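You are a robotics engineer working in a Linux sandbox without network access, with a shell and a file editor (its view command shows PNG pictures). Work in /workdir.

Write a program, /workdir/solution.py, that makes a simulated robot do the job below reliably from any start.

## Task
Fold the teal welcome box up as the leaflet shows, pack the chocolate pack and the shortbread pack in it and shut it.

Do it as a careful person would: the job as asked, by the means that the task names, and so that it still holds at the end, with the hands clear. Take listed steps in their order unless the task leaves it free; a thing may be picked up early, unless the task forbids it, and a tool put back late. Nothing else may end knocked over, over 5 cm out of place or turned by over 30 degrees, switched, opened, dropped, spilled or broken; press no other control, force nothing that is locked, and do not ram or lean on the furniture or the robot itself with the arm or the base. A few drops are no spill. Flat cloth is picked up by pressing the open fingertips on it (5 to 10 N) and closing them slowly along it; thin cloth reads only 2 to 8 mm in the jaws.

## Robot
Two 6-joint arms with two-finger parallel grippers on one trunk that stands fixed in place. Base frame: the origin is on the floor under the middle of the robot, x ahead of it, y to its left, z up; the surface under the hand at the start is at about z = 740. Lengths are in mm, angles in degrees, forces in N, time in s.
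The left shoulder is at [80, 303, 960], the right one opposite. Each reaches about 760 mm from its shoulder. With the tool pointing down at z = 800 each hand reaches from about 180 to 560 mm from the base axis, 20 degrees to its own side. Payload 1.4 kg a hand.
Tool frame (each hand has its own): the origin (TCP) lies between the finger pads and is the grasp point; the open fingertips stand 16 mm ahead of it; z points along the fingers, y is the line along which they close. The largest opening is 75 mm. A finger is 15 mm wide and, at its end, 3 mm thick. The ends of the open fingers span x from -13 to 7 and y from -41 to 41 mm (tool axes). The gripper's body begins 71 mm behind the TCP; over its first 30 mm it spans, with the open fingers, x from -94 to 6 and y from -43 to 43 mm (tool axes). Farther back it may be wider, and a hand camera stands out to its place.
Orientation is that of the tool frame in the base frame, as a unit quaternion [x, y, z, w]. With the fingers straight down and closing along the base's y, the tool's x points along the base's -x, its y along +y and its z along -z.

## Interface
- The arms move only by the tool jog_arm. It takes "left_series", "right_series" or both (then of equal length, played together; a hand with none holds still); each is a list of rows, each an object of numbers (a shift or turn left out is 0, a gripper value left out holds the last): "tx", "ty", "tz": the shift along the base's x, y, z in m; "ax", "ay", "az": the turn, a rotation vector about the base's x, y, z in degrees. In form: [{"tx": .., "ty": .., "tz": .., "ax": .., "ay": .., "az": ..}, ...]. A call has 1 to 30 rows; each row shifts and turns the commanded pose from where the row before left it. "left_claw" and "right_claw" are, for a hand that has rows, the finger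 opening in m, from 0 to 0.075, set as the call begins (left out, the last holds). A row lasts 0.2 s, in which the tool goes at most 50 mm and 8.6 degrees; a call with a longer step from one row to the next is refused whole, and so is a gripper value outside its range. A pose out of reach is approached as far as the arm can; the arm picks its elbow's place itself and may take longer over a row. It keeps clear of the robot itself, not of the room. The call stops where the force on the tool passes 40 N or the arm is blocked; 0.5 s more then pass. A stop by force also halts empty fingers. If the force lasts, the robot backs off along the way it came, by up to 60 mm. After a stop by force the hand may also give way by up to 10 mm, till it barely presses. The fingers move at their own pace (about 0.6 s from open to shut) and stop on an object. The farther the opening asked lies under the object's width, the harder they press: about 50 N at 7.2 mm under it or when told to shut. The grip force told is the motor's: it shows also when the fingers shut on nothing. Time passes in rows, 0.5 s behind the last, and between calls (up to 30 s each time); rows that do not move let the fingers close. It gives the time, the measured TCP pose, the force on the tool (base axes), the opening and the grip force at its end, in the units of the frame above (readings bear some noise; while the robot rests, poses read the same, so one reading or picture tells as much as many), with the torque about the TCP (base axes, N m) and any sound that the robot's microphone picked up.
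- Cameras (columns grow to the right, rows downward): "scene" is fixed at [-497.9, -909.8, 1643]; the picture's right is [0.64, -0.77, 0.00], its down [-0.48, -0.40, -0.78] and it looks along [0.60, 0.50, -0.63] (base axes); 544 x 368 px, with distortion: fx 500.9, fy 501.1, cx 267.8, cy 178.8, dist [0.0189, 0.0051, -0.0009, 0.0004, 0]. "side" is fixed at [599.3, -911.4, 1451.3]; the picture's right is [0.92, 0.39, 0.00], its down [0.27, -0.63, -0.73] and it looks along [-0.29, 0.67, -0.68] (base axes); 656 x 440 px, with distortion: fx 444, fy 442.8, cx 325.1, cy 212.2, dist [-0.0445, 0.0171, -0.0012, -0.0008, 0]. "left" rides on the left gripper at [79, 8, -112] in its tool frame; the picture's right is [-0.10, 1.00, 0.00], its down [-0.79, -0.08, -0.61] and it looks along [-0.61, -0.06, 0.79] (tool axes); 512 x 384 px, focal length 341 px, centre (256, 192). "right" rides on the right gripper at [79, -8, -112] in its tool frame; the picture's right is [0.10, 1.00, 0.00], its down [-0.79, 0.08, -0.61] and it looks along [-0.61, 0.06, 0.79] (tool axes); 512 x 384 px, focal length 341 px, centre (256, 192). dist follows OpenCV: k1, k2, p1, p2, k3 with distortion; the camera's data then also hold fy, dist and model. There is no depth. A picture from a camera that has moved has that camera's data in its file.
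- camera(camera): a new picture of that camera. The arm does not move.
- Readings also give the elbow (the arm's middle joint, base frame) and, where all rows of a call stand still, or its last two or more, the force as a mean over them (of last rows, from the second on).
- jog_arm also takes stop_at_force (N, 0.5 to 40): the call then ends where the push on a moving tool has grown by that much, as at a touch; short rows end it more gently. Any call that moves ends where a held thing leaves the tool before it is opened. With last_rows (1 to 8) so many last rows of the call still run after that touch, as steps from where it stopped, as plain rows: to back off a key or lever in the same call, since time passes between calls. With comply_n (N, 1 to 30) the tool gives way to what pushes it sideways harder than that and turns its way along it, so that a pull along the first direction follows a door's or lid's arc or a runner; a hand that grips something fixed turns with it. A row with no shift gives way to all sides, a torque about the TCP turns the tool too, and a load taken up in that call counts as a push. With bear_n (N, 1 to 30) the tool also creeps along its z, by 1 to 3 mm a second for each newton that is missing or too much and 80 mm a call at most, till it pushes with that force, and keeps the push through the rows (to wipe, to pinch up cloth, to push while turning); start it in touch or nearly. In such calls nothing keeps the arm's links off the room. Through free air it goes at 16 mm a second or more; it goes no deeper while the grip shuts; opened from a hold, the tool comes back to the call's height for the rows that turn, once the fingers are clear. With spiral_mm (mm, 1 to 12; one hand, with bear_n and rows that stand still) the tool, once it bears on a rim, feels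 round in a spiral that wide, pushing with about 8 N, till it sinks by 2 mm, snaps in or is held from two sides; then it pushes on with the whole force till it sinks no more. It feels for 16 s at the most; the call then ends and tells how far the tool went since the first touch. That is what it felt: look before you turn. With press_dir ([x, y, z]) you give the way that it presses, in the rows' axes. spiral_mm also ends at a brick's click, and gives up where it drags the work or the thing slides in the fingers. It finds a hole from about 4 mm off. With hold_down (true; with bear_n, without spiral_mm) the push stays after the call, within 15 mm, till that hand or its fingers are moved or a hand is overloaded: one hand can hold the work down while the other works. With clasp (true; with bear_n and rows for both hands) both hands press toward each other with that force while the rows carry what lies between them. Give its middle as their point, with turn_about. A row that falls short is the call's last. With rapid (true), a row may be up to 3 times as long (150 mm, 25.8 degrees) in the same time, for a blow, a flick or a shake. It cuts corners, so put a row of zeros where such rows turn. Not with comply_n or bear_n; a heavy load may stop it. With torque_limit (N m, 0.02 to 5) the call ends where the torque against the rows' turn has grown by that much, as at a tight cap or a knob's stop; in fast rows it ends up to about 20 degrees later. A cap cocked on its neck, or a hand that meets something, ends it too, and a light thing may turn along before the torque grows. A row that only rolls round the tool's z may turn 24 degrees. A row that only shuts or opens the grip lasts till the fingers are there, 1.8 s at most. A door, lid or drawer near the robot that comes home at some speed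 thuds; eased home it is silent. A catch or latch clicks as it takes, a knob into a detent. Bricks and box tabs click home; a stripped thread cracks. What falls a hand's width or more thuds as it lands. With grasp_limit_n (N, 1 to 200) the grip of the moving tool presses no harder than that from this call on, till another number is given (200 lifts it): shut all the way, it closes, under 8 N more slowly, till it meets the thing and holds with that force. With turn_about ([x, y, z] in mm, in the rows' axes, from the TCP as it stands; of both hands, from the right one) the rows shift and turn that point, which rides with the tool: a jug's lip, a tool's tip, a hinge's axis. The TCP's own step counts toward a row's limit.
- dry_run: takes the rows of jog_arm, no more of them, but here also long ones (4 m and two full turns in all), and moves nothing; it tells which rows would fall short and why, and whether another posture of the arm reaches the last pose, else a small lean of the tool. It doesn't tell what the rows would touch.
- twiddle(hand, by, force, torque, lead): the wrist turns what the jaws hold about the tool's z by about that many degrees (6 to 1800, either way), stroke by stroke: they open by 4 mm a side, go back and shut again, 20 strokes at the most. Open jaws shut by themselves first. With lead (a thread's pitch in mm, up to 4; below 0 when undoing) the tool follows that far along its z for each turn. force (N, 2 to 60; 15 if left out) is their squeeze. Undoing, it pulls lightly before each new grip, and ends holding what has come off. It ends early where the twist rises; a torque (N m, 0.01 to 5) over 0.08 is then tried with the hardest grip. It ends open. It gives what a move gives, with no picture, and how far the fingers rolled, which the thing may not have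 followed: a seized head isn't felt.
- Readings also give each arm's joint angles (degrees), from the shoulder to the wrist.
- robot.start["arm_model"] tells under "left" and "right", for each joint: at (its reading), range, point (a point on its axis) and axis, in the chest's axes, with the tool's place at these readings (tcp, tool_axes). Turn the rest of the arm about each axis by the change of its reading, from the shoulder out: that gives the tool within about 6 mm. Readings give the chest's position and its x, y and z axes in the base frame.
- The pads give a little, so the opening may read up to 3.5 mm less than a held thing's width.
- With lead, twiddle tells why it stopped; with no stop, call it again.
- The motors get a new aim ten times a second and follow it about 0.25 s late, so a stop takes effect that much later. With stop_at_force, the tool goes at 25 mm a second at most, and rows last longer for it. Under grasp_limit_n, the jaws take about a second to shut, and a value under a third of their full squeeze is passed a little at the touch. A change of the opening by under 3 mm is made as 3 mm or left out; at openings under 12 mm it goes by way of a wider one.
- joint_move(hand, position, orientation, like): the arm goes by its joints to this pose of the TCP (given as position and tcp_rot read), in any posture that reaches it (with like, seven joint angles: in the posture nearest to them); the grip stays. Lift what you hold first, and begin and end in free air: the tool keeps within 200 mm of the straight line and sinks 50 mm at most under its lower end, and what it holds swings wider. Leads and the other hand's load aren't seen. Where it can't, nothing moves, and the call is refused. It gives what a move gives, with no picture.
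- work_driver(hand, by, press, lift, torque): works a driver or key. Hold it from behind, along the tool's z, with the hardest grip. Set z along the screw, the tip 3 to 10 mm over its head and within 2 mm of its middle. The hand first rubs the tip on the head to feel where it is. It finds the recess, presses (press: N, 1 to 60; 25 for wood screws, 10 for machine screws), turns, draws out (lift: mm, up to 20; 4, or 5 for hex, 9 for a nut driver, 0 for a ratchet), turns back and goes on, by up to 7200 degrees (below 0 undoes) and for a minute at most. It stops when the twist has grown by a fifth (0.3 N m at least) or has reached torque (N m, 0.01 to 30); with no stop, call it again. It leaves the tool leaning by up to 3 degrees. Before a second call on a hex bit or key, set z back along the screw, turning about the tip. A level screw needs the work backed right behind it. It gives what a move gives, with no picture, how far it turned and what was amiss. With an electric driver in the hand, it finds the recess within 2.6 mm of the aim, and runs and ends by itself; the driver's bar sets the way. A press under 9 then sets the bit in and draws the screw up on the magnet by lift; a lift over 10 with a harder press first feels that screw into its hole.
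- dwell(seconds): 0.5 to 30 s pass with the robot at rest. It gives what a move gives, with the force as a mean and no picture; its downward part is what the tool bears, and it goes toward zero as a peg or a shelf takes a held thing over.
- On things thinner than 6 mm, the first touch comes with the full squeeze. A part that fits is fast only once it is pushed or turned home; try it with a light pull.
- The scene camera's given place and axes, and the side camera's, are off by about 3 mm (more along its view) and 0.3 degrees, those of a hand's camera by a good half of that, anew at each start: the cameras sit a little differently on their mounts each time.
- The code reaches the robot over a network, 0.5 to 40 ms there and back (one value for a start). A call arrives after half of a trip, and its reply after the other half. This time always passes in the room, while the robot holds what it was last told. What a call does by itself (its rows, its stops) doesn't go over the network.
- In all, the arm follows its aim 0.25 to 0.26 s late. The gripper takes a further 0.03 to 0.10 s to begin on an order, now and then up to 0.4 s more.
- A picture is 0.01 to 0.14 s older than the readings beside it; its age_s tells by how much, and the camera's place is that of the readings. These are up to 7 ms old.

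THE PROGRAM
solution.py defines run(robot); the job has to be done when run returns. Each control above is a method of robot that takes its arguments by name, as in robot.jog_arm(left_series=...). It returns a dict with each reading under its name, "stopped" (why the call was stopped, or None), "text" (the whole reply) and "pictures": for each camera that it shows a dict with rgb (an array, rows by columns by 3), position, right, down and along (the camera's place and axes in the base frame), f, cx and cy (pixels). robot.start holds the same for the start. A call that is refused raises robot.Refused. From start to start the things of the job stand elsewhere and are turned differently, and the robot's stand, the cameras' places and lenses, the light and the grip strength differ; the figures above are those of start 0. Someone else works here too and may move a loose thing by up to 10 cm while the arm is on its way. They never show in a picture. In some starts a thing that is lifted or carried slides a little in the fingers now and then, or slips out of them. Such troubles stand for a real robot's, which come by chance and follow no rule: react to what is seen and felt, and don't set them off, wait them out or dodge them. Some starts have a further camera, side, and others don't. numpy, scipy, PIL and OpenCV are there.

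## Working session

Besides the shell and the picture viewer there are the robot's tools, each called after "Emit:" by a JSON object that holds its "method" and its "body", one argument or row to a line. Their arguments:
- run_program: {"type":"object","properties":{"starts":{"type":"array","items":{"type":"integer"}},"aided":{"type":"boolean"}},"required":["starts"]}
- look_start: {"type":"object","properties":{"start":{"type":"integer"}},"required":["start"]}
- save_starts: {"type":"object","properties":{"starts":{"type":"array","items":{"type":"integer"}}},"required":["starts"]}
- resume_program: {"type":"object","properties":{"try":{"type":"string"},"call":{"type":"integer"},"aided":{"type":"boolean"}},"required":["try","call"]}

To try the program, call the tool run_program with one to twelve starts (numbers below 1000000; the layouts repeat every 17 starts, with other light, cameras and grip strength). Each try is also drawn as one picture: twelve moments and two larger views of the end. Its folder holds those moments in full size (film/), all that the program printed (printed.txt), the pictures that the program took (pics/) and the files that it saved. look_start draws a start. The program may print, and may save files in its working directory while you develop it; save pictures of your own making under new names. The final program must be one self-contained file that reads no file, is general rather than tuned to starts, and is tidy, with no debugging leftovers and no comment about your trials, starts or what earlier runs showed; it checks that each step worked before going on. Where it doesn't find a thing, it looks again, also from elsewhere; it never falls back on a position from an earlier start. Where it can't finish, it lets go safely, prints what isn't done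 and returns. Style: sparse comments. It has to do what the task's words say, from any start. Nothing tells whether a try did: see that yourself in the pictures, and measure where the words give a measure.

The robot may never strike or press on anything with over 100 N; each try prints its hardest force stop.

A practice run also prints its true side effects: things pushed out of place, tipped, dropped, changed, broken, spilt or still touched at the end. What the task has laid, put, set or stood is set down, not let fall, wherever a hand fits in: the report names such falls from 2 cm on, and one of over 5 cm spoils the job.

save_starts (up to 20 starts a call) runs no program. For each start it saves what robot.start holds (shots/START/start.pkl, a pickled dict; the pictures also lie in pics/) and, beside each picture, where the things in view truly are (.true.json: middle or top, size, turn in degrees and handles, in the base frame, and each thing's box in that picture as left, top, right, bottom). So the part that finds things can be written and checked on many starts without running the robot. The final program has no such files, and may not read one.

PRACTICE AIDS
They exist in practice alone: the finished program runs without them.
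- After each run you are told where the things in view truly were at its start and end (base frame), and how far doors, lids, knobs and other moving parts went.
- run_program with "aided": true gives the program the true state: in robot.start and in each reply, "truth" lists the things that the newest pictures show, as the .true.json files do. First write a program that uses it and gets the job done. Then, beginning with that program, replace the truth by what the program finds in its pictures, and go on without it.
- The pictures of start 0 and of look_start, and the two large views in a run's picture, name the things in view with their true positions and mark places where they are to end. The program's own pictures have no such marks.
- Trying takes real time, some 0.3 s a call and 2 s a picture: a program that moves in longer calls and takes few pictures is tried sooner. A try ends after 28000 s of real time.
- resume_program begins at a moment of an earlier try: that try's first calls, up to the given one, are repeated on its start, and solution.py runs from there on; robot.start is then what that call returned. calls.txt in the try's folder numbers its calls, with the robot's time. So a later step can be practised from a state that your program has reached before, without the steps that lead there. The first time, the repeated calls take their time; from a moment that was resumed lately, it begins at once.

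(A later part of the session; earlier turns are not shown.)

```bash
cd /workdir/dev && wc -l *.py && cat build.sh X G && cat kin.py arm.py
```

```text
    23 a1.py
    13 a10.py
    16 a11.py
    16 a12.py
    24 a2.py
    28 a3.py
    26 a4.py
    24 a5.py
    17 a6.py
    25 a7.py
    12 a8.py
    10 a9.py
   296 arm.py
   125 box.py
    68 box0.py
    44 e1.py
    47 e2.py
    22 e3.py
    17 ears.py
    25 f1.py
   524 folds.py
   128 front.py
    43 geo.py
    72 harness.py
   188 job.py
    24 k0.py
    92 kin.py
    84 lid.py
    96 lift.py
   144 main.py
    45 mock.py
    14 o1.py
    12 o2.py
     7 o3.py
    16 off.py
    97 old_box.py
    98 old_ears6.py
   171 old_folds.py
   208 old_folds2.py
   361 old_folds3.py
   374 old_folds4.py
   309 old_folds5.py
   379 old_folds6.py
   125 old_front6.py
   307 old_see.py
   116 old_shut1.py
   171 packs.py
   112 plan.py
    81 pry.py
    49 rect.py
   399 see.py
     8 sheet.py
   105 shut.py
    28 t1.py
    17 t2.py
   124 table.py
    11 tr.py
    30 vt.py
    23 vt2.py
    29 x0.py
    39 x1.py
    14 x10.py
     9 x11.py
    10 x12.py
     8 x13.py
     8 x14.py
    16 x15.py
    11 x16.py
     7 x17.py
    17 x18.py
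    28 x2.py
     5 x20.py
     5 x21.py
     3 x22.py
    43 x3.py
    47 x4.py
    20 x5.py
    20 x6.py
    13 x7.py
    33 x8.py
    21 x9.py
    33 xb.py
     5 xx.py
  6514 total
#!/bin/bash
# usage: build.sh files...
cd /workdir/dev
cat kin.py arm.py box.py see.py table.py plan.py job.py folds.py ears.py front.py lid.py shut.py packs.py main.py "$@" | grep -vE '^from (kin|arm|box|see|job|plan|folds|ears|front|lid|packs|shut|table|main) import \*' > ../solution.py
python3 -m py_compile ../solution.py && rm -rf ../__pycache__
#!/bin/bash
# usage: X checkpoint 'python statements using J'
cd /workdir/dev
cat > xx.py <<F
def run(robot):
    J = resume(robot, '$1')
    def f():
        $2
    guarded(J, f)
F
./build.sh harness.py xb.py xx.py
#!/bin/bash
# usage: G folder width [grep -v pattern]
sed 's/ T \([0-9]*,-*[0-9]*\) y/ \1 y/; s/; the commanded.*//; s/np.float64//g; s/\(\.[0-9]\)[0-9]\{4,\}/\1/g; s/  */ /g; s/(the readings are from after the stop)//' /workdir/runs/$1/log.txt | grep -vE "${3:-^look| nip|checkpoint}" | cut -c1-${2:-150}
import numpy as np
import cv2
from scipy.spatial.transform import Rotation as Rot

TABLE = 740.0
SIGN = {'left': 1.0, 'right': -1.0}
Q_LO = np.radians([-148, -88, -88, -88, -88, -118])
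Q_HI = np.radians([148, 118, 85, 88, 88, 118])
TOOL0 = np.array([[0, 0, 1], [0, 1, 0], [-1, 0, 0.0]])
DOWN = np.diag([-1.0, 1, -1])


def rx(a):
    c, s = np.cos(a), np.sin(a)
    return np.array([[1, 0, 0], [0, c, -s], [0, s, c]])


def ry(a):
    c, s = np.cos(a), np.sin(a)
    return np.array([[c, 0, s], [0, 1, 0], [-s, 0, c]])


def rz(a):
    c, s = np.cos(a), np.sin(a)
    return np.array([[c, -s, 0], [s, c, 0], [0, 0, 1]])


def rot(v):
    return cv2.Rodrigues(np.asarray(v, float))[0]


def rotvec(R):
    return Rot.from_matrix(R).as_rotvec()


def unit(v):
    v = np.asarray(v, float)
    return v / np.linalg.norm(v)


def chain(hand, q):
    """Joint origins, joint axes and the tool pose for six joint angles."""
    p0 = np.array([60.0, 300 * SIGN[hand], 960])
    R0 = rz(q[0])
    p1 = p0 + 20 * R0[:, 0]
    R1 = R0 @ ry(q[1])
    p2 = p1 + 264 * R1[:, 2]
    R2 = R1 @ ry(q[2])
    p3 = p2 + R2 @ [245, 0, 60]
    R3 = R2 @ ry(q[3])
    p4 = p3 + 74 * R3[:, 0]
    R4 = R3 @ rz(q[4])
    R5 = R4 @ rx(q[5])
    axes = np.array([R0[:, 2], R0[:, 1], R0[:, 1], R0[:, 1], R3[:, 2], R4[:, 0]])
    return np.array([p0, p1, p2, p3, p4, p4]), axes, p4 + R5 @ [166.3, 0, -44], R5 @ TOOL0


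def fk(hand, q):
    return chain(hand, q)[2:]


def ik(hand, p, R):
    """Joint angles for a tool pose, and the least distance to a joint limit in radians."""
    w = p - 44 * R[:, 0] - 166.3 * R[:, 2] - [60, 300 * SIGN[hand], 960]
    q0 = np.arctan2(w[1], w[0])
    B = rz(q0).T
    w, M = B @ w, B @ R @ TOOL0.T
    q4 = np.arcsin(np.clip(M[1, 0], -1, 1))
    pitch = np.arctan2(-M[2, 0], M[0, 0])
    if pitch < -np.pi / 2:
        pitch += 2 * np.pi
    N = (ry(pitch) @ rz(q4)).T @ M
    q5 = np.arctan2(N[2, 1], N[1, 1])
    x, z = w[0] - 20 - 74 * np.cos(pitch), w[2] + 74 * np.sin(pitch)
    a, b, d = 264.0, np.hypot(245, 60), np.hypot(x, z)
    bend = np.arccos(np.clip((d * d - a * a - b * b) / (2 * a * b), -1, 1))
    q1 = np.arctan2(x, z) - np.arctan2(b * np.sin(bend), a + b * np.cos(bend))
    q2 = bend - np.arctan2(245, 60)
    q = np.array([q0, q1, q2, pitch - q1 - q2, q4, q5])
    margin = min((q - Q_LO).min(), (Q_HI - q).min(), (a + b - 4 - d) / 100)
    return q, margin


def read_pose(reply, hand):
    return (np.array(reply[hand + '_position'], float),
            Rot.from_quat(reply[hand + '_tcp_rot']).as_matrix())


def read_joints(reply, hand):
    j = np.radians(reply[hand + '_joint angles'])
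    s = SIGN[hand]
    return np.array([-s * j[0], j[1], j[3] - np.pi / 2, j[4], s * (j[5] - np.pi / 2), -s * j[6]])
from kin import *
from functools import lru_cache

# ---------------------------------------------------------------- arms

RAD = np.pi / 180
UP = np.array([0, 0, 1.0])
# Calibration: joint zeros, base shift, base tilt, sag, backlash, link lengths, camera shift and turn.
CAL_MEAN = np.r_[np.zeros(11), np.array([0.05, 0, 0.5, 0.5]) * RAD, np.full(6, -0.1 * RAD), np.zeros(10)]
CAL_SD = np.r_[np.array([2, 1.5, 1.5, 3.5, 3.5, 3.5]) * RAD, 10, 10, 10, 0.5 * RAD, 0.5 * RAD,
               np.array([0.12, 0.12, 0.6, 0.6]) * RAD, np.full(6, 0.08 * RAD), 1.5, 1.5, 1.5, 1.5,
               1.2, 1.2, 1.2, np.full(3, 0.2 * RAD)]
STIFF = np.array([80, 80, 80, 10, 10, 10.0])
# How far each joint trails its command: by friction, by friction under load, at rest, and by sag under load.
TRAIL_MEAN = np.array([[0.45, 1.55, 0.9, 1.15, 1.2, 0.8], [0, 0.3, 0, 0, 0, 0], [0, -0.2, 0.3, -0.15, 0, 0], [0] * 6]).T * RAD
TRAIL_SD = np.array([[0.15, 0.3, 0.25, 0.3, 0.3, 0.25], [0.01, 0.2, 0.05, 0.1, 0.05, 0.05],
                     [0.05, 0.5, 0.6, 0.3, 0.1, 0.1], [0.01, 0.3, 0.2, 0.3, 0.15, 0.15]]).T * RAD
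LOAD_MID, LOAD_SPAN = np.array([0, 7.5, 4.6, 0.3, 0, 0]), np.array([1, 4, 1, 0.6, 0.4, 0.4])


JITTER = np.array([0.08, 0.1, 0.2, 0.12, 0.1, 0.1]) * RAD
JOINT_SETS = [np.array([k >> j & 1 for j in range(6)], bool) for k in range(1, 64)]


def gravity(hand, q):
    return joint_loads(hand, tuple(q))


@lru_cache(8)
def joint_loads(hand, q):
    o, axes, _, R = chain(hand, q)
    centres = np.array([(o[1] + o[2]) / 2, (o[2] + o[3]) / 2, (o[3] + o[4]) / 2,
                        o[4] + 20 * R[:, 2], o[4] + 75 * R[:, 2]])
    weight = np.array([14.4, 9.6, 4.6, 3.9, 6.9]) / 1000
    lever = [weight[max(j - 1, 0):] @ (centres[max(j - 1, 0):] - o[j]) for j in range(6)]
    return np.array([a[1] * m[0] - a[0] * m[1] for a, m in zip(axes, lever)])


def jacobian(hand, q, point=(0, 0, 0)):
    o, axes, p, R = chain(hand, q)
    return np.vstack([np.cross(axes, p + R @ point - o).T, axes.T])


def real_fk(hand, q, cal, way=0.0):
    """The true tool pose at the motor readings q, the joints having last moved in the sense of way."""
    load = gravity(hand, q)
    q = q + cal[:6] + cal[15:21] * way
    q[1:5] += cal[11:15] * load[1:5]
    R = rx(cal[9]) @ ry(cal[10]) @ rz(q[0])
    p = np.array([60, 300 * SIGN[hand], 960]) + cal[6:9] + 20 * R[:, 0]
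    R = R @ ry(q[1])
    p = p + (264 + cal[21]) * R[:, 2]
    R = R @ ry(q[2])
    p = p + R @ [245 + cal[22], 0, 60]
    R = R @ ry(q[3])
    p = p + (74 + cal[23]) * R[:, 0]
    R = R @ rz(q[4]) @ rx(q[5])
    return p + R @ [166.3 + cal[24], 0, -44], R @ TOOL0


def finger_points(width, side):
    """Convex pieces of one finger, in the tool frame."""
    levels = [(16, -5, 3), (0, -20, 6.5), (-40, -57, 20), (-58, -94, 27), (-72, -94, 27)]
    rings = [[(x, side * (width / 2 + y), z) for x in (6.5, x0) for y in (0, thick)] for z, x0, thick in levels]
    return [np.array(a + b, float) for a, b in zip(rings, rings[1:])]


def cuboid(lo, hi):
    return np.array([(x, y, z) for x in (lo[0], hi[0]) for y in (lo[1], hi[1]) for z in (lo[2], hi[2])], float)


def hand_pieces(width):
    half = max(45, width / 2 + 27)
    return finger_points(width, 1) + finger_points(width, -1) + [
        cuboid((-94, -half, -101), (7, half, -60)), cuboid((-80, -32, -200), (-13, 32, -101)),
        cuboid((-15, -14, -131), (75, 14, -117)), cuboid((72, -24, -142), (106, 24, -106))]


def arm_links(hand, q):
    """The ends of the links and of the wrist's motor, all about 42 mm in radius."""
    o, axes, _, _ = chain(hand, q)
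    knee = o[2] + rz(q[0]) @ ry(q[1] + q[2]) @ [55, 0, 58]
    return np.array([(o[1], o[2]), (o[2], knee), (knee, o[3]), (o[3], o[4]), (o[4], o[4] + 76 * axes[4])])


def arm_spine(hand, q):
    return np.vstack([np.linspace(a, b, int(np.linalg.norm(b - a) / 36) + 2)[1:] for a, b in arm_links(hand, q)])


class Arm:
    def __init__(self, hand, start):
        self.hand = hand
        self.cal = CAL_MEAN.copy()
        self.trail, self.trail_var = TRAIL_MEAN.copy(), np.array([np.diag(sd ** 2) for sd in TRAIL_SD])
        self.cmd = read_pose(start, hand)
        self.synced = True
        self.read(start)
        self.aim, self.push = self.q.copy(), np.zeros(6)
        p, R = self.cmd
        cam = start['pictures'][hand]
        self.mount = (R.T @ (cam['position'] - p), R.T @ camera_axes(cam))

    def read(self, reply):
        self.q = ik(self.hand, *read_pose(reply, self.hand))[0]
        self.width, self.grip = reply[self.hand + '_width'], reply[self.hand + '_grip_force']
        self.force = np.array(reply[self.hand + '_wrist_force'])
        self.behind = ik(self.hand, *self.cmd)[0] - self.q
        lag, sag = self.band(self.q)
        self.way = np.clip((self.behind - sag) / (0.3 * lag), -1, 1)

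    def band(self, q):
        """Half the width and the middle of the band of commands that leave each joint standing at q."""
        load = (gravity(self.hand, q) - LOAD_MID) / LOAD_SPAN
        return self.trail[:, 0] + self.trail[:, 1] * load, self.trail[:, 2] + self.trail[:, 3] * load

    def learn(self, moved):
        """Refine the bands after a free move that ended with these joint steps."""
        load = (gravity(self.hand, self.q) - LOAD_MID) / LOAD_SPAN
        for j in np.flatnonzero(np.abs(moved) > 0.7 * RAD):
            h = np.array([self.push[j], self.push[j] * load[j], 1, load[j]])
            gain = self.trail_var[j] @ h / (h @ self.trail_var[j] @ h + (0.25 * RAD) ** 2)
            self.trail[j] += gain * np.clip(self.behind[j] - h @ self.trail[j], -RAD, RAD)
            self.trail_var[j] += np.diag([1, 0, 4, 0]) * (0.02 * RAD) ** 2 - np.outer(gain, h @ self.trail_var[j])

    def pose(self):
        return real_fk(self.hand, self.q, self.cal, self.way)

    def camera(self, cal):
        p, R = real_fk(self.hand, self.q, cal, self.way)
        return p + R @ (self.mount[0] + cal[25:28]), R @ rot(cal[28:31]) @ self.mount[1]

    def solve(self, p, R):
        """Motor angles that bring the true tool to this pose, and their margin."""
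        pn, Rn = np.array(p, float), R
        for _ in range(4):
            q = ik(self.hand, pn, Rn)[0]
            pt, Rt = real_fk(self.hand, q, self.cal)
            pn, Rn = pn + p - pt, R @ Rt.T @ Rn
        return ik(self.hand, pn, Rn)

    def strain(self, q, force, point=(0, 0, 16)):
        """How far the joints' commands must lead for a push, kept short of what counts as a blocked arm."""
        lead = jacobian(self.hand, q, point)[:3].T @ force / 1000 / STIFF
        return lead * min(1, 112 / (np.linalg.norm(jacobian(self.hand, q)[:3] @ lead) + 1e-9))

    def command(self, q, force=None, point=(0, 0, 16)):
        """The command that leads the joints to q against their friction, with a push of the tool's point on top."""
        self.push = np.clip(self.push + (q - self.aim) / (0.08 * RAD), -1, 1)
        self.aim = q
        strain = np.zeros(6)
        if force is not None:
            strain = self.strain(q, force, point)
            if force[2] < -2:
                self.push[1] = 1
        lag, sag = self.band(q)
        return np.clip(q + strain + lag * self.push + sag, Q_LO + 0.02, Q_HI - 0.02)

    def row(self, q):
        p, R = fk(self.hand, q)
        step = np.r_[(p - self.cmd[0]) / 1000, np.degrees(rotvec(R @ self.cmd[1].T))]
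        self.cmd = (p, R)
        return step


def claw_value(width):
    return float(np.clip(width, 0, 75)) / 1000


def camera_axes(cam):
    return Rot.from_matrix(np.c_[cam['right'], cam['down'], cam['along']]).as_matrix()


def between(a, b, t):
    return a[0] + (np.asarray(b[0], float) - a[0]) * t, rot(rotvec(b[1] @ a[1].T) * t) @ a[1]


def line(a, b, step=25.0, turn=5.0):
    """Poses from a (left out) to b, at most step mm and turn degrees apart."""
    n = max(np.linalg.norm(np.subtract(b[0], a[0])) / step, np.linalg.norm(rotvec(b[1] @ a[1].T)) / RAD / turn, 1)
    n = int(np.ceil(n))
    return [between(a, b, (k + 1) / n) for k in range(n)]


class Trouble(Exception):
    pass


class Rig:
    """Both arms, moved by true tool poses."""

    def __init__(self, robot):
        self.robot = robot
        self.arms = {h: Arm(h, robot.start) for h in SIGN}
        self.heard = ''

    def take(self, reply):
        for arm in self.arms.values():
            if arm.hand + '_position' in reply:
                arm.read(reply)
            if reply.get('stopped'):
                arm.synced = False
        self.heard += ' '.join(s for s in reply['text'].split('\n') if 'heard' in s)
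        if reply.get('stopped'):
            raise Trouble(reply['stopped'].split(';')[0])
        return reply

    def sync(self, arm):
        p, R = fk(arm.hand, arm.q)
        arm.cmd, arm.synced = (p, R), True
        arm.aim, arm.push = arm.q.copy(), np.zeros(6)
        self.take(self.robot.joint_move(hand=arm.hand, position=p.tolist(),
                                        orientation=Rot.from_matrix(R).as_quat().tolist()))

    def play(self, commands, claws=None, rest=1, **options):
        """Send joint commands, a list for each hand; those of two hands are played together."""
        n = max(len(c) for c in commands.values())
        steps = {h: [] for h in commands}
        for k in range(n):
            new = {h: self.arms[h].row(c[min(k, len(c) - 1)]) for h, c in commands.items()}
            parts = int(np.ceil(max(max(np.linalg.norm(s[:3]) / 0.048, np.linalg.norm(s[3:]) / 8.4, 1e-9)
                                    for s in new.values())))
            for h, s in new.items():
                steps[h] += [s / parts] * parts
        for h in steps:
            steps[h] += [np.zeros(6)] * rest
        for k in range(0, len(next(iter(steps.values()))), 30):
            args = {h + '_series': [dict(zip(('tx', 'ty', 'tz', 'ax', 'ay', 'az'), map(float, s))) for s in rows[k:k + 30]]
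                    for h, rows in steps.items()}
            args.update({h + '_claw': claw_value(w) for h, w in (claws or {}).items()})
            reply = self.take(self.robot.jog_arm(**args, **options))
            if 'out of reach' in reply['text']:
                for h in commands:
                    self.arms[h].synced = False
                return False
        return True

    def follow(self, paths, claws=None, force=None, rest=1, point=(0, 0, 16), **options):
        """Lead the hands through true poses, one each row."""
        commands = {}
        for h, path in paths.items():
            arm = self.arms[h]
            if not arm.synced:
                self.sync(arm)
            commands[h] = [arm.command(arm.solve(*pose[:2])[0], pose[2] if len(pose) > 2 else (force or {}).get(h), point)
                           for pose in path]
        return self.play(commands, claws, rest, **options)

    def target(self, hand):
        arm = self.arms[hand]
        return real_fk(hand, arm.aim if arm.synced else arm.q, arm.cal)

    def go(self, hand, p, R, step=25.0, turn=5.0, claw=None, force=None, rest=1, **options):
        return self.follow({hand: line(self.target(hand), (p, R), step, turn)}, None if claw is None else {hand: claw},
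                           {hand: force}, rest, **options)

    def grip(self, hand, width, rows=3, **options):
        return self.take(self.robot.jog_arm(**{hand + '_series': [{'tx': 0.0}] * rows, hand + '_claw': claw_value(width)}, **options))

    def land(self, hand, p, R, point, rise=12.0, within=1.8, care=np.diag([1.0, 1, 0])):
        """Set a point of the hand down, and again with a correction while the readings put it beside its place."""
        shift = np.zeros(3)
        for k in range(5):
            self.go(hand, p + shift + rise * UP, R, 12, rest=0)
            self.go(hand, p + shift - 3 * UP, R, 5)
            at, axes = self.arms[hand].pose()
            error = care @ (p + R @ point - at - axes @ point)
            if np.linalg.norm(error) < within + 0.3 * k:
                break
            shift += 0.85 * error
        return error

    def settle(self, hand, p, R, within=1.0, tries=5, point=(0, 0, 16), lever=25):
        """Bring a point of a free hand to its place by the readings, with the joints that answer best."""
        arm = self.arms[hand]
        goal = p + R @ point
        for k in range(tries + 1):
            at, axes = arm.pose()
            error = np.r_[goal - at - axes @ point, lever * rotvec(R @ axes.T)]
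            if np.linalg.norm(error) < within or k == tries:
                return np.linalg.norm(error)
            J = jacobian(hand, arm.q, point) * np.repeat([1, lever], 3)[:, None]
            lag, sag = arm.band(arm.q)
            taut = (arm.behind - sag) / lag
            reach = np.linalg.norm(J[:3], axis=0)
            best = (np.inf, None)
            for use in JOINT_SETS:
                step = np.zeros(6)
                step[use] = np.linalg.solve(J[:, use].T @ J[:, use] + 100 * np.eye(use.sum()), J[:, use].T @ error)
                doubt = JITTER * reach * np.where(taut * np.sign(step) > 0.6, 1, 1.6) * use
                cost = ((J @ step - error) ** 2).sum() + (doubt ** 2).sum()
                best = min(best, (cost, step), key=lambda b: b[0])
            step, now = best[1], arm.q + arm.behind
            fresh = arm.q + step + sag + 0.9 * lag * np.sign(step)
            nudge = np.where(taut * np.sign(step) > 0.8, now + step, fresh)
            arm.aim, arm.push = arm.q + step, np.where(step != 0, np.sign(step), np.clip(taut, -1, 1))
            self.play({hand: [np.where(step != 0, nudge, now)]})
```

```bash
cd /workdir/dev && cat box.py plan.py job.py
```

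```text
from arm import *

# ---------------------------------------------------------------- the box

HALF = 1.5
FLOOR = TABLE + HALF


def mirrored(points):
    return [(-x, y) for x, y in points][::-1]


def make_panels():
    """Name: parent, a point of the crease, the crease's axis, outline on the flat blank (x right, y to the lid)."""
    def both(half):
        return half + mirrored(half)
    panels = {
        'base': (None, None, None, both([(91.5, -81.5), (91.5, 81.5)])),
        'front': ('base', (0, -81.5), (-1, 0), both([(93.5, -130.7), (93.5, -81.5)])),
        'top': ('front', (0, -130.7), (-1, 0), both([(88.5, -137.4), (88.5, -130.7)])),
        'inner': ('top', (0, -137.4), (-1, 0),
                  both([(34, -185.5), (35, -188.6), (66, -188.6), (67, -185.5), (86, -185.5), (88.5, -137.4)])),
        'back': ('base', (0, 81.5), (1, 0), both([(91, 81.5), (91, 130.6)])),
        'lid': ('back', (0, 130.6), (1, 0), both([(87.2, 130.6), (87.2, 283.7)])),
        'flap': ('lid', (0, 283.7), (1, 0), both([(82.3, 283.7), (71, 324.5)]))}
    halves = {
        'side': ('base', (91.5, 0), (0, -1), [(91.5, -78.3), (140.7, -78.3), (140.7, 78.3), (91.5, 78.3)]),
        'front ear': ('side', (0, -78.3), (-1, 0), [(95, -139), (129, -139), (138.7, -118.2), (138.7, -78.3), (95, -78.3)]),
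        'back ear': ('side', (0, 78.3), (1, 0), [(95, 78.3), (138.7, 78.3), (138.7, 114), (129, 135), (95, 135)]),
        'wing': ('lid', (87.2, 0), (0, -1),
                 [(87.2, 137.3), (99.6, 141), (110.2, 152), (120.4, 168), (128, 182), (128, 262), (87.2, 277.3)])}
    for sign, mark in ((1, '+'), (-1, '-')):
        for name, (parent, at, axis, outline) in halves.items():
            panels[name + mark] = (parent + mark if parent == 'side' else parent, (sign * at[0], at[1]),
                                   (axis[0], sign * axis[1]), outline if sign > 0 else mirrored(outline))
    return panels


PANELS = make_panels()
NAMES = list(PANELS)
CREASES = NAMES[1:]
OUTLINES = [np.array([(x, y, 0.0) for x, y in PANELS[n][3]]) for n in NAMES]
MOVED_BY = np.zeros((len(NAMES), len(CREASES)), bool)
for _k, _name in enumerate(CREASES):
    MOVED_BY[_k + 1] = MOVED_BY[NAMES.index(PANELS[_name][0])]
    MOVED_BY[_k + 1, _k] = True
CREASE_AT, CREASE_AXIS = (np.array([(*PANELS[name][k], 0.0) for name in CREASES]) for k in (1, 2))


def panel_frames(place, angles):
    """Rotation and shift of each panel from the flat blank to the room; place is x, y and yaw."""
    Rs, ts = [rz(place[2])], [np.array([place[0], place[1], FLOOR])]
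    for name, angle in zip(CREASES, angles):
        parent, at, axis, _ = PANELS[name]
        k, at = NAMES.index(parent), np.array([*at, 0.0])
        turn = rot(np.array([*axis, 0.0]) * angle)
        Rs.append(Rs[k] @ turn)
        ts.append(ts[k] + Rs[k] @ (at - turn @ at))
    return np.array(Rs), np.array(ts)


def panel_frame(state, name):
    """One panel's frame. A state is the place, the creases' angles, and how far the box is tipped over its edges."""
    parent, at, axis, _ = PANELS[name]
    if parent is None:
        turn, edge = rx(state[-2]) @ ry(-state[-1]), np.array([-95 * np.sign(state[-1]), -82 * np.sign(state[-2]), 0])
        return rz(state[2]) @ turn, rz(state[2]) @ (edge - turn @ edge) + [state[0], state[1], FLOOR]
    (R, t), at = panel_frame(state, parent), np.array([*at, 0.0])
    turn = rot(np.array([*axis, 0.0]) * state[3 + CREASES.index(name)])
    return R @ turn, t + R @ (at - turn @ at)


def shaped(state, shape):
    """A state with other angles (degrees, by crease) or another place."""
    state = state.copy()
    for name, value in shape.items():
        if name == 'place':
            state[:3] = value
        else:
            state[3 + (CREASES + ['pitch', 'roll']).index(name)] = value * RAD
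    return state


def edge_samples(step=5.0):
    """Points on the panels' edges: panel, point, outward normal, and the crease that the edge lies on or -1."""
    out = []
    for k, outline in enumerate(OUTLINES):
        for a, b in zip(outline, np.roll(outline, -1, 0)):
            length = np.linalg.norm(b - a)
            along = (b - a) / length
            normal = np.array([along[1], -along[0], 0])
            crease = -1
            for c, name in enumerate(CREASES):
                parent, at, axis, _ = PANELS[name]
                on_line = all(abs((e[0] - at[0]) * axis[1] - (e[1] - at[1]) * axis[0]) < 0.01 for e in (a, b))
                if on_line and NAMES[k] in (name, parent):
                    crease = c
            if length > 11:
                out += [(k, a + along * t, normal, crease) for t in np.linspace(3, length - 3, int(length / step))]
    return [np.array(column) for column in zip(*out)]


EDGE_PANEL, EDGE_POINT, EDGE_NORMAL, EDGE_CREASE = edge_samples()
FINE = 4
BLANK = np.full((560 * FINE, 320 * FINE), -1, np.int16)
for _k, _outline in enumerate(OUTLINES):
    cv2.fillPoly(BLANK, [np.int32(np.round((_outline[:, :2] + [160, 210]) * FINE * 16))], _k, shift=4)


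def cast(origin, rays, Rs, ts):
    """The panel that each ray from one point meets first (or -1), and whether it meets a teal face or a cut edge."""
    o = np.float32(np.einsum('ki,kij->kj', origin - ts, Rs))
    d = np.float32(Rs.transpose(0, 2, 1) @ rays.T)
    d[:, 2] = np.where(np.abs(d[:, 2]) < 1e-6, 1e-6, d[:, 2])
    own = np.arange(len(NAMES))[:, None]
    best, face = np.full(d[:, 0].shape, np.inf, np.float32), None
    for level in (-1, 0, 1):
        s = (level * HALF * np.sign(d[:, 2]) - o[:, 2:]) / d[:, 2]
        cell = cv2.remap(BLANK, *(np.clip(o[:, j:j + 1] + (160, 210)[j] + s * d[:, j], -9, 600) * FINE for j in (0, 1)),
                         cv2.INTER_NEAREST, borderValue=-1)
        face = cell >= 0 if face is None else face
        best = np.where((cell == own) & (s > 0), np.minimum(best, s), best)
    first, each = best.argmin(0), np.arange(len(rays))
    met = np.isfinite(best[first, each])
    return np.where(met, first, -1), met & face[first, each]
from table import *
from functools import lru_cache
from scipy.spatial import ConvexHull, cKDTree

# ---------------------------------------------------------------- room to move


def surface(corners, step):
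    points = [corners]
    for a, b, c in corners[ConvexHull(corners).simplices]:
        n = int(max(np.linalg.norm(b - a), np.linalg.norm(c - a), np.linalg.norm(c - b)) / step) + 1
        i, j = np.indices((n + 1, n + 1)).reshape(2, -1)
        points.append(a + (np.outer(i, b - a) + np.outer(j, c - a))[i + j <= n] / n)
    points = np.vstack(points)
    return points[np.unique(np.round(points / step), axis=0, return_index=True)[1]]


@lru_cache(None)
def hand_cloud(width):
    return np.vstack([surface(piece, 6 if k in (0, 4) else 14) for k, piece in enumerate(hand_pieces(width))])


PANEL_CLOUDS = []
for _k in range(len(NAMES)):
    _cells = np.argwhere(BLANK[::5 * FINE, ::5 * FINE] == _k)[:, ::-1] * 5.0 - [160, 210]
    PANEL_CLOUDS.append(np.vstack([np.c_[_cells, np.zeros(len(_cells))], EDGE_POINT[EDGE_PANEL == _k]]))


def box_cloud(place, angles):
    return np.vstack([c @ R.T + t for c, R, t in zip(PANEL_CLOUDS, *panel_frames(place, angles))])


def box_distance(points, corners):
    return np.linalg.norm(np.maximum(np.maximum(corners.min(0) - points, points - corners.max(0)), 0), axis=1).min()


MAST = cuboid((-60, -50, 0), (45, 50, 1500))
NOTHING = np.array([[3000, 0, 1000.0]])


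class Space:
    """What one hand has to keep clear of."""

    def __init__(self, arm, other, postures, things, brushed, fixtures):
        """postures: the joint angles and openings that the other arm has or will have."""
        self.arm = arm
        poses = [(*real_fk(other.hand, q, other.cal), width) for q, width in postures]
        self.other_hand = cKDTree(np.vstack([hand_cloud(round(width)) @ R.T + p for p, R, width in poses]))
        self.other_arm = cKDTree(np.vstack([arm_spine(other.hand, q) for q, _ in postures]))
        self.things, self.brushed, self.fixtures = cKDTree(things), cKDTree(brushed), cKDTree(fixtures)

    def guarded(self, q, width):
        """Distance of a commanded pose from where the robot's own guard would hold it back."""
        p, R = fk(self.arm.hand, q)
        local = hand_cloud(round(width))
        return min(box_distance(local[local[:, 0] < 8] @ R.T + p, PLATFORM) - 43,
                   box_distance(local[local[:, 0] >= 8] @ R.T + p, PLATFORM) - 29)

    def rate(self, poses):
        """How well the hand fits into these poses (position, axes, opening, push): 1 is roomy, under 0 it does not."""
        solved = [self.arm.solve(*pose[:2]) for pose in poses]
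        marks = [min(margin for _, margin in solved) / RAD - 6]
        if marks[0] < 0 or max(np.abs(a[0] - b[0]).max() for a in solved for b in solved) > 3.3:
            return -1.0
        work = rest = guard = np.inf
        for (p, R, width, push), (q, _) in zip(poses, solved):
            local = hand_cloud(round(width))
            cloud = local @ R.T + p
            upper = cloud[local[:, 2] < -20]
            work = min(work, self.things.query(cloud, distance_upper_bound=20)[0].min(),
                       self.brushed.query(upper, distance_upper_bound=20)[0].min(), upper[:, 2].min() - TABLE)
            rest = min(rest, self.gaps(q, width)[1])
            lead = self.arm.strain(q, push)
            guard = min(guard, self.guarded(q, width), self.guarded(q + lead, width))
            marks.append(min((q + lead - Q_LO).min(), (Q_HI - q - lead).min()) / RAD - 3)
        self.marks = np.array([min(marks) / 16, (work - 4) / 14, (rest - 10) / 25, (guard - 8) / 20])
        return min(self.marks.min(), 1)

    def gaps(self, q, width):
        """Distances to the work and the table, and to the robot and the furniture."""
        p, R = real_fk(self.arm.hand, q, self.arm.cal)
        cloud, spine = hand_cloud(round(width)) @ R.T + p, arm_spine(self.arm.hand, q)

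        def near(tree, points, bound=70):
            return min(tree.query(points, distance_upper_bound=bound)[0].min(), bound)
        work = min(near(self.things, cloud), cloud[:, 2].min() - TABLE)
        rest = min(near(self.other_hand, cloud), near(self.other_arm, cloud, 112) - 42, near(self.other_hand, spine, 112) - 42,
                   near(self.other_arm, spine, 154) - 84, near(self.fixtures, cloud), near(self.fixtures, spine, 112) - 42,
                   box_distance(cloud, PLATFORM) - 12, self.guarded(q, width) + 15, box_distance(cloud, MAST), box_distance(spine, MAST) - 42)
        return work, rest


def joint_line(hand, a, b, step=40.0, turn=7.0):
    reach = np.linalg.norm(jacobian(hand, (a + b) / 2) @ (b - a) * [1, 1, 1, 0, 0, 0])
    n = int(np.ceil(max(reach / step, np.abs(b - a).max() / RAD / turn, 1)))
    return [a + (b - a) * (k + 1) / n for k in range(n)]


def frame(z, y):
    """Tool axes with the fingers along z and closing as nearly along y as can be."""
    z = unit(z)
    y = unit(y - z * (z @ y))
    return np.c_[np.cross(y, z), y, z]


def heading(degrees):
    return np.array([np.cos(degrees * RAD), np.sin(degrees * RAD), 0])


def leaning(toward, lean, spin):
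    """Tool axes: fingers down with the camera on the side spin, then tipped by lean so that they point toward a heading."""
    return rot(np.cross(heading(toward), UP) * lean * RAD) @ rz((spin - 180) * RAD) @ DOWN
from plan import *


class Cell(Rig):
    """The robot with what it knows of the table."""

    def __init__(self, robot):
        super().__init__(robot)
        self.packs, self.fixtures, self.rim = {}, NOTHING, None
        self.belief = Belief(self.arms, self.packs)
        self.random = np.random.default_rng(0)

    def spot(self, x, y, z=0.0):
        """A point of the box's frame (z over the table) in the room."""
        place = self.belief.place
        return rz(place[2]) @ [x, y, z] + [place[0], place[1], TABLE]

    def way(self, x, y, z=0.0):
        return rz(self.belief.place[2]) @ [x, y, z]

    def in_box(self, p):
        return (p - self.spot(0, 0)) @ rz(self.belief.place[2])

    def space(self, hand, skip=None, postures=None):
        """The room for a hand. Work on the panels in skip leaves these out, and lets the fingertips brush what they hang on."""
        frames = [panel_frame(self.belief.state, name) for name in NAMES]
        clouds = {name: cloud @ R.T + t for name, cloud, (R, t) in zip(NAMES, PANEL_CLOUDS, frames)}
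        brushed = clouds.pop(PANELS[skip[0]][0], NOTHING) if skip else NOTHING
        things = np.vstack([cloud for name, cloud in clouds.items() if name not in (skip or ())] +
                           [surface(pack.corners(), 6) for pack in self.packs.values()] + [NOTHING])
        other = self.arms[OTHER[hand]]
        return Space(self.arms[hand], other, postures or [(other.q, other.width)],
                     things if skip is None else things[things[:, 2] > TABLE + 8], brushed, self.fixtures)

    def beside(self, move):
        """The room for the other hand during a move."""
        arm = self.arms[move.hand]
        return self.space(OTHER[move.hand], (), [(arm.solve(*pose[:2])[0], pose[2]) for pose in move.outline(True)])

    def choose(self, moves, skip):
        """The moves that fit while the other hand is parked, best first. A move has a hand, an outline of poses and a cost."""
        spaces = {hand: self.space(hand, skip, [(ik(OTHER[hand], *HOME[OTHER[hand]])[0], 75)]) for hand in SIGN}
        for move in moves:
            move.fit = spaces[move.hand].rate(move.outline())
        return sorted((move for move in moves if move.fit > 0), key=lambda move: move.cost - move.fit)

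    def route(self, hand, goal, width, space=None, room=25.0):
        """Joint rows from here to the goal angles that keep clear of everything, or None."""
        arm, space = self.arms[hand], space or self.space(hand)
        start = arm.aim if arm.synced else arm.q
        width = max(width, arm.width)
        ends = [np.array(space.gaps(q, width)) for q in (start, goal)]

        def raised(q, by):
            p, R = fk(hand, q)
            inward = unit([60 - p[0], 300 * SIGN[hand] - p[1], 0])
            for lean, back in ((0, 0), (10, 0), (20, 0), (20, 40), (30, 80)):
                up, margin = ik(hand, p + by * UP + back * inward, rot(np.cross(UP, inward) * lean * RAD) @ R)
                if margin > 0.05:
                    return up
            return q

        def clear(rows):
            tips = np.array([fk(hand, q)[0] for q in [start] + rows])
            gone = np.r_[0, np.cumsum(np.linalg.norm(np.diff(tips, axis=0), axis=1))][1:]
            for q, s in zip(rows, gone):
                need = np.minimum(room, np.minimum(ends[0] + 0.25 * s, ends[1] + 0.25 * (gone[-1] - s)) - 3)
                if (np.array(space.gaps(q, width)) < need).any():
                    return False
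            return True
        home = ik(hand, *HOME[hand])[0]
        for first, last, via in ((0, 0, []), (0, 60, []), (60, 0, []), (60, 60, []), (120, 120, []), (200, 200, []),
                                 (60, 60, [home]), (140, 140, [home]), (220, 220, [home])):
            stops = [start] + ([raised(start, first)] if first else []) + via + ([raised(goal, last)] if last else []) + [goal]
            if clear([q for a, b in zip(stops, stops[1:]) for q in joint_line(hand, a, b, 20, 5)]):
                return [q for a, b in zip(stops, stops[1:]) for q in joint_line(hand, a, b)]
        return None

    def travel(self, hand, p, R, width=None, room=25.0):
        arm = self.arms[hand]
        if not arm.synced:
            self.sync(arm)
        goal, margin = arm.solve(p, R)
        rows = self.route(hand, goal, arm.width if width is None else width, room=room) if margin > 0.02 else None
        if rows is None:
            raise Trouble(f'the {hand} hand has no free way to {np.round(p)}')
        self.run_rows(hand, rows, width)

    def run_rows(self, hand, rows, width=None):
        arm = self.arms[hand]
        rows = rows[:-1] + [rows[-1] + 0.3 * (([arm.aim] + rows)[-2] - rows[-1]), rows[-1]]
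        moved = rows[-1] - ([arm.aim] * 3 + rows)[-4]
        if self.play({hand: [arm.command(q) for q in rows]}, None if width is None else {hand: width}):
            arm.learn(moved * (moved * arm.push > 0) * (np.abs(arm.push) == 1))

    def picture(self, name):
        return self.robot.camera(camera=name)['pictures'][name]

    def look(self, name, *sweep):
        return self.belief.update(name, self.picture(name), *sweep)[1] > SURE

    def worth(self, hand, q):
        """How much a picture from these joint angles would tell."""
        belief, arm = self.belief, self.arms[hand]
        blank = dict(rgb=np.zeros((384, 512, 3), np.uint8), f=340.6, cx=256, cy=192)
        kept, arm.q = arm.q, q
        view = belief.view(hand, blank)
        A = belief.sensitivity(hand, blank)
        arm.q = kept
        uv, _, J, _ = visible_edges(view, belief.place, belief.angles)
        J = J[view.inside(uv, 100, 15)]
        H = J.T @ J
        noise = np.diag(np.r_[np.full(3, 0.6), np.full(3, 0.12 * RAD), np.zeros(len(H) - 6)] ** 2)
        H = H @ np.linalg.inv(np.eye(len(H)) + noise @ H)
        return np.linalg.slogdet(np.eye(len(H)) + A @ belief.P @ A.T @ H)[1] * min(1, len(J) / 60)

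    def vantage(self, hand, centre, spread, distances, worth, sight=(-0.42, 0, 0.9), tries=24):
        """Take the hand's camera to the best of some places from which it sees a point."""
        arm, space = self.arms[hand], self.space(hand)
        if not arm.synced:
            self.sync(arm)
        unsure = np.sqrt(np.trace(self.belief.P[self.belief.SLOT[hand], self.belief.SLOT[hand]][3:6, 3:6])) > 4 * RAD
        options = []
        for _ in range(800):
            aim = centre + np.r_[self.random.uniform(-spread, spread, 2), 0]
            ahead = bearing(hand, aim)
            R = leaning(ahead + self.random.uniform(-90, 90), self.random.uniform(-10, 40), ahead + 180 + self.random.uniform(-95, 95))
            way = R @ unit(sight)
            p = aim - way * self.random.uniform(*distances) - R @ arm.mount[0]
            q, margin = ik(hand, p, R)
            if margin > 0.15 and way[2] < -0.5 and abs(p[1]) < 540 and min(space.gaps(q, 75)) > (60 if unsure else 35):
                options.append((worth(q, way) - 0.7 * np.abs(q - arm.q).max(), len(options), q))
                if len(options) == tries:
                    break
        for _, _, q in sorted(options, reverse=True)[:6]:
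            rows = self.route(hand, q, 75, space, 45 if unsure else 25)
            if rows:
                self.run_rows(hand, rows, 75)
                return True
        return False

    def survey(self, hand, at=None, spread=110.0, sweep=()):
        """Look at the box from where the hand's camera learns most about it."""
        return (self.vantage(hand, self.spot(0, 30) if at is None else at, spread, (210, 360), lambda q, way: self.worth(hand, q))
                and self.look(hand, *sweep))

    def peer(self, hand, at, distance, sight=(-0.42, 0, 0.9)):
        """A steep view of a point on the table, or None."""
        if self.vantage(hand, np.r_[at[:2], TABLE], 8, (distance, distance + 70), lambda q, way: -20 * way[2], sight):
            return self.belief.view(hand, self.picture(hand))
        return None

    def locate(self, hand):
        for tries in range(6):
            if self.survey(hand):
                return
            self.belief.loosen(5, 2, 2 * tries)
            if tries % 2:
                self.look('scene')
        raise Trouble('the box is not to be seen where it was')

    def check(self, hand, name, spread=10.0):
        """See where a crease has come to rest."""
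        self.belief.expect(name, self.belief.angle(name), spread)
        self.belief.loosen(6, 2)
        k, scores = NAMES.index(name), np.zeros(len(SWEEP))
        for tries in range(5):
            R, t = (part[k] for part in panel_frames(self.belief.place, self.belief.angles))
            seen = self.survey(hand, (R @ OUTLINES[k].mean(0) + t) * [1, 1, 0] + TABLE * UP, 45 + 15 * tries, (name, scores))
            lead = scores.max() - scores[np.abs(SWEEP - SWEEP[scores.argmax()]) > 12].max()
            if seen and lead > 16 - 4 * tries and self.belief.doubt(name) < 2 + tries:
                return self.belief.angle(name)
            self.belief.expect(name, self.belief.angle(name), spread)
            if not seen:
                self.belief.loosen(creases=6)
        raise Trouble(f'the {name} is not to be seen')

    def park(self, hand):
        if np.linalg.norm(self.arms[hand].pose()[0] - HOME[hand][0]) > 40:
            self.travel(hand, *HOME[hand])


def bearing(hand, p):
    return np.degrees(np.arctan2(p[1] - 300 * SIGN[hand], p[0] - 60))


OTHER = {'left': 'right', 'right': 'left'}
HOME = {h: (np.array([290, 400 * s, 990.0]), leaning(20 * s, 15, 180 + 20 * s)) for h, s in SIGN.items()}
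```

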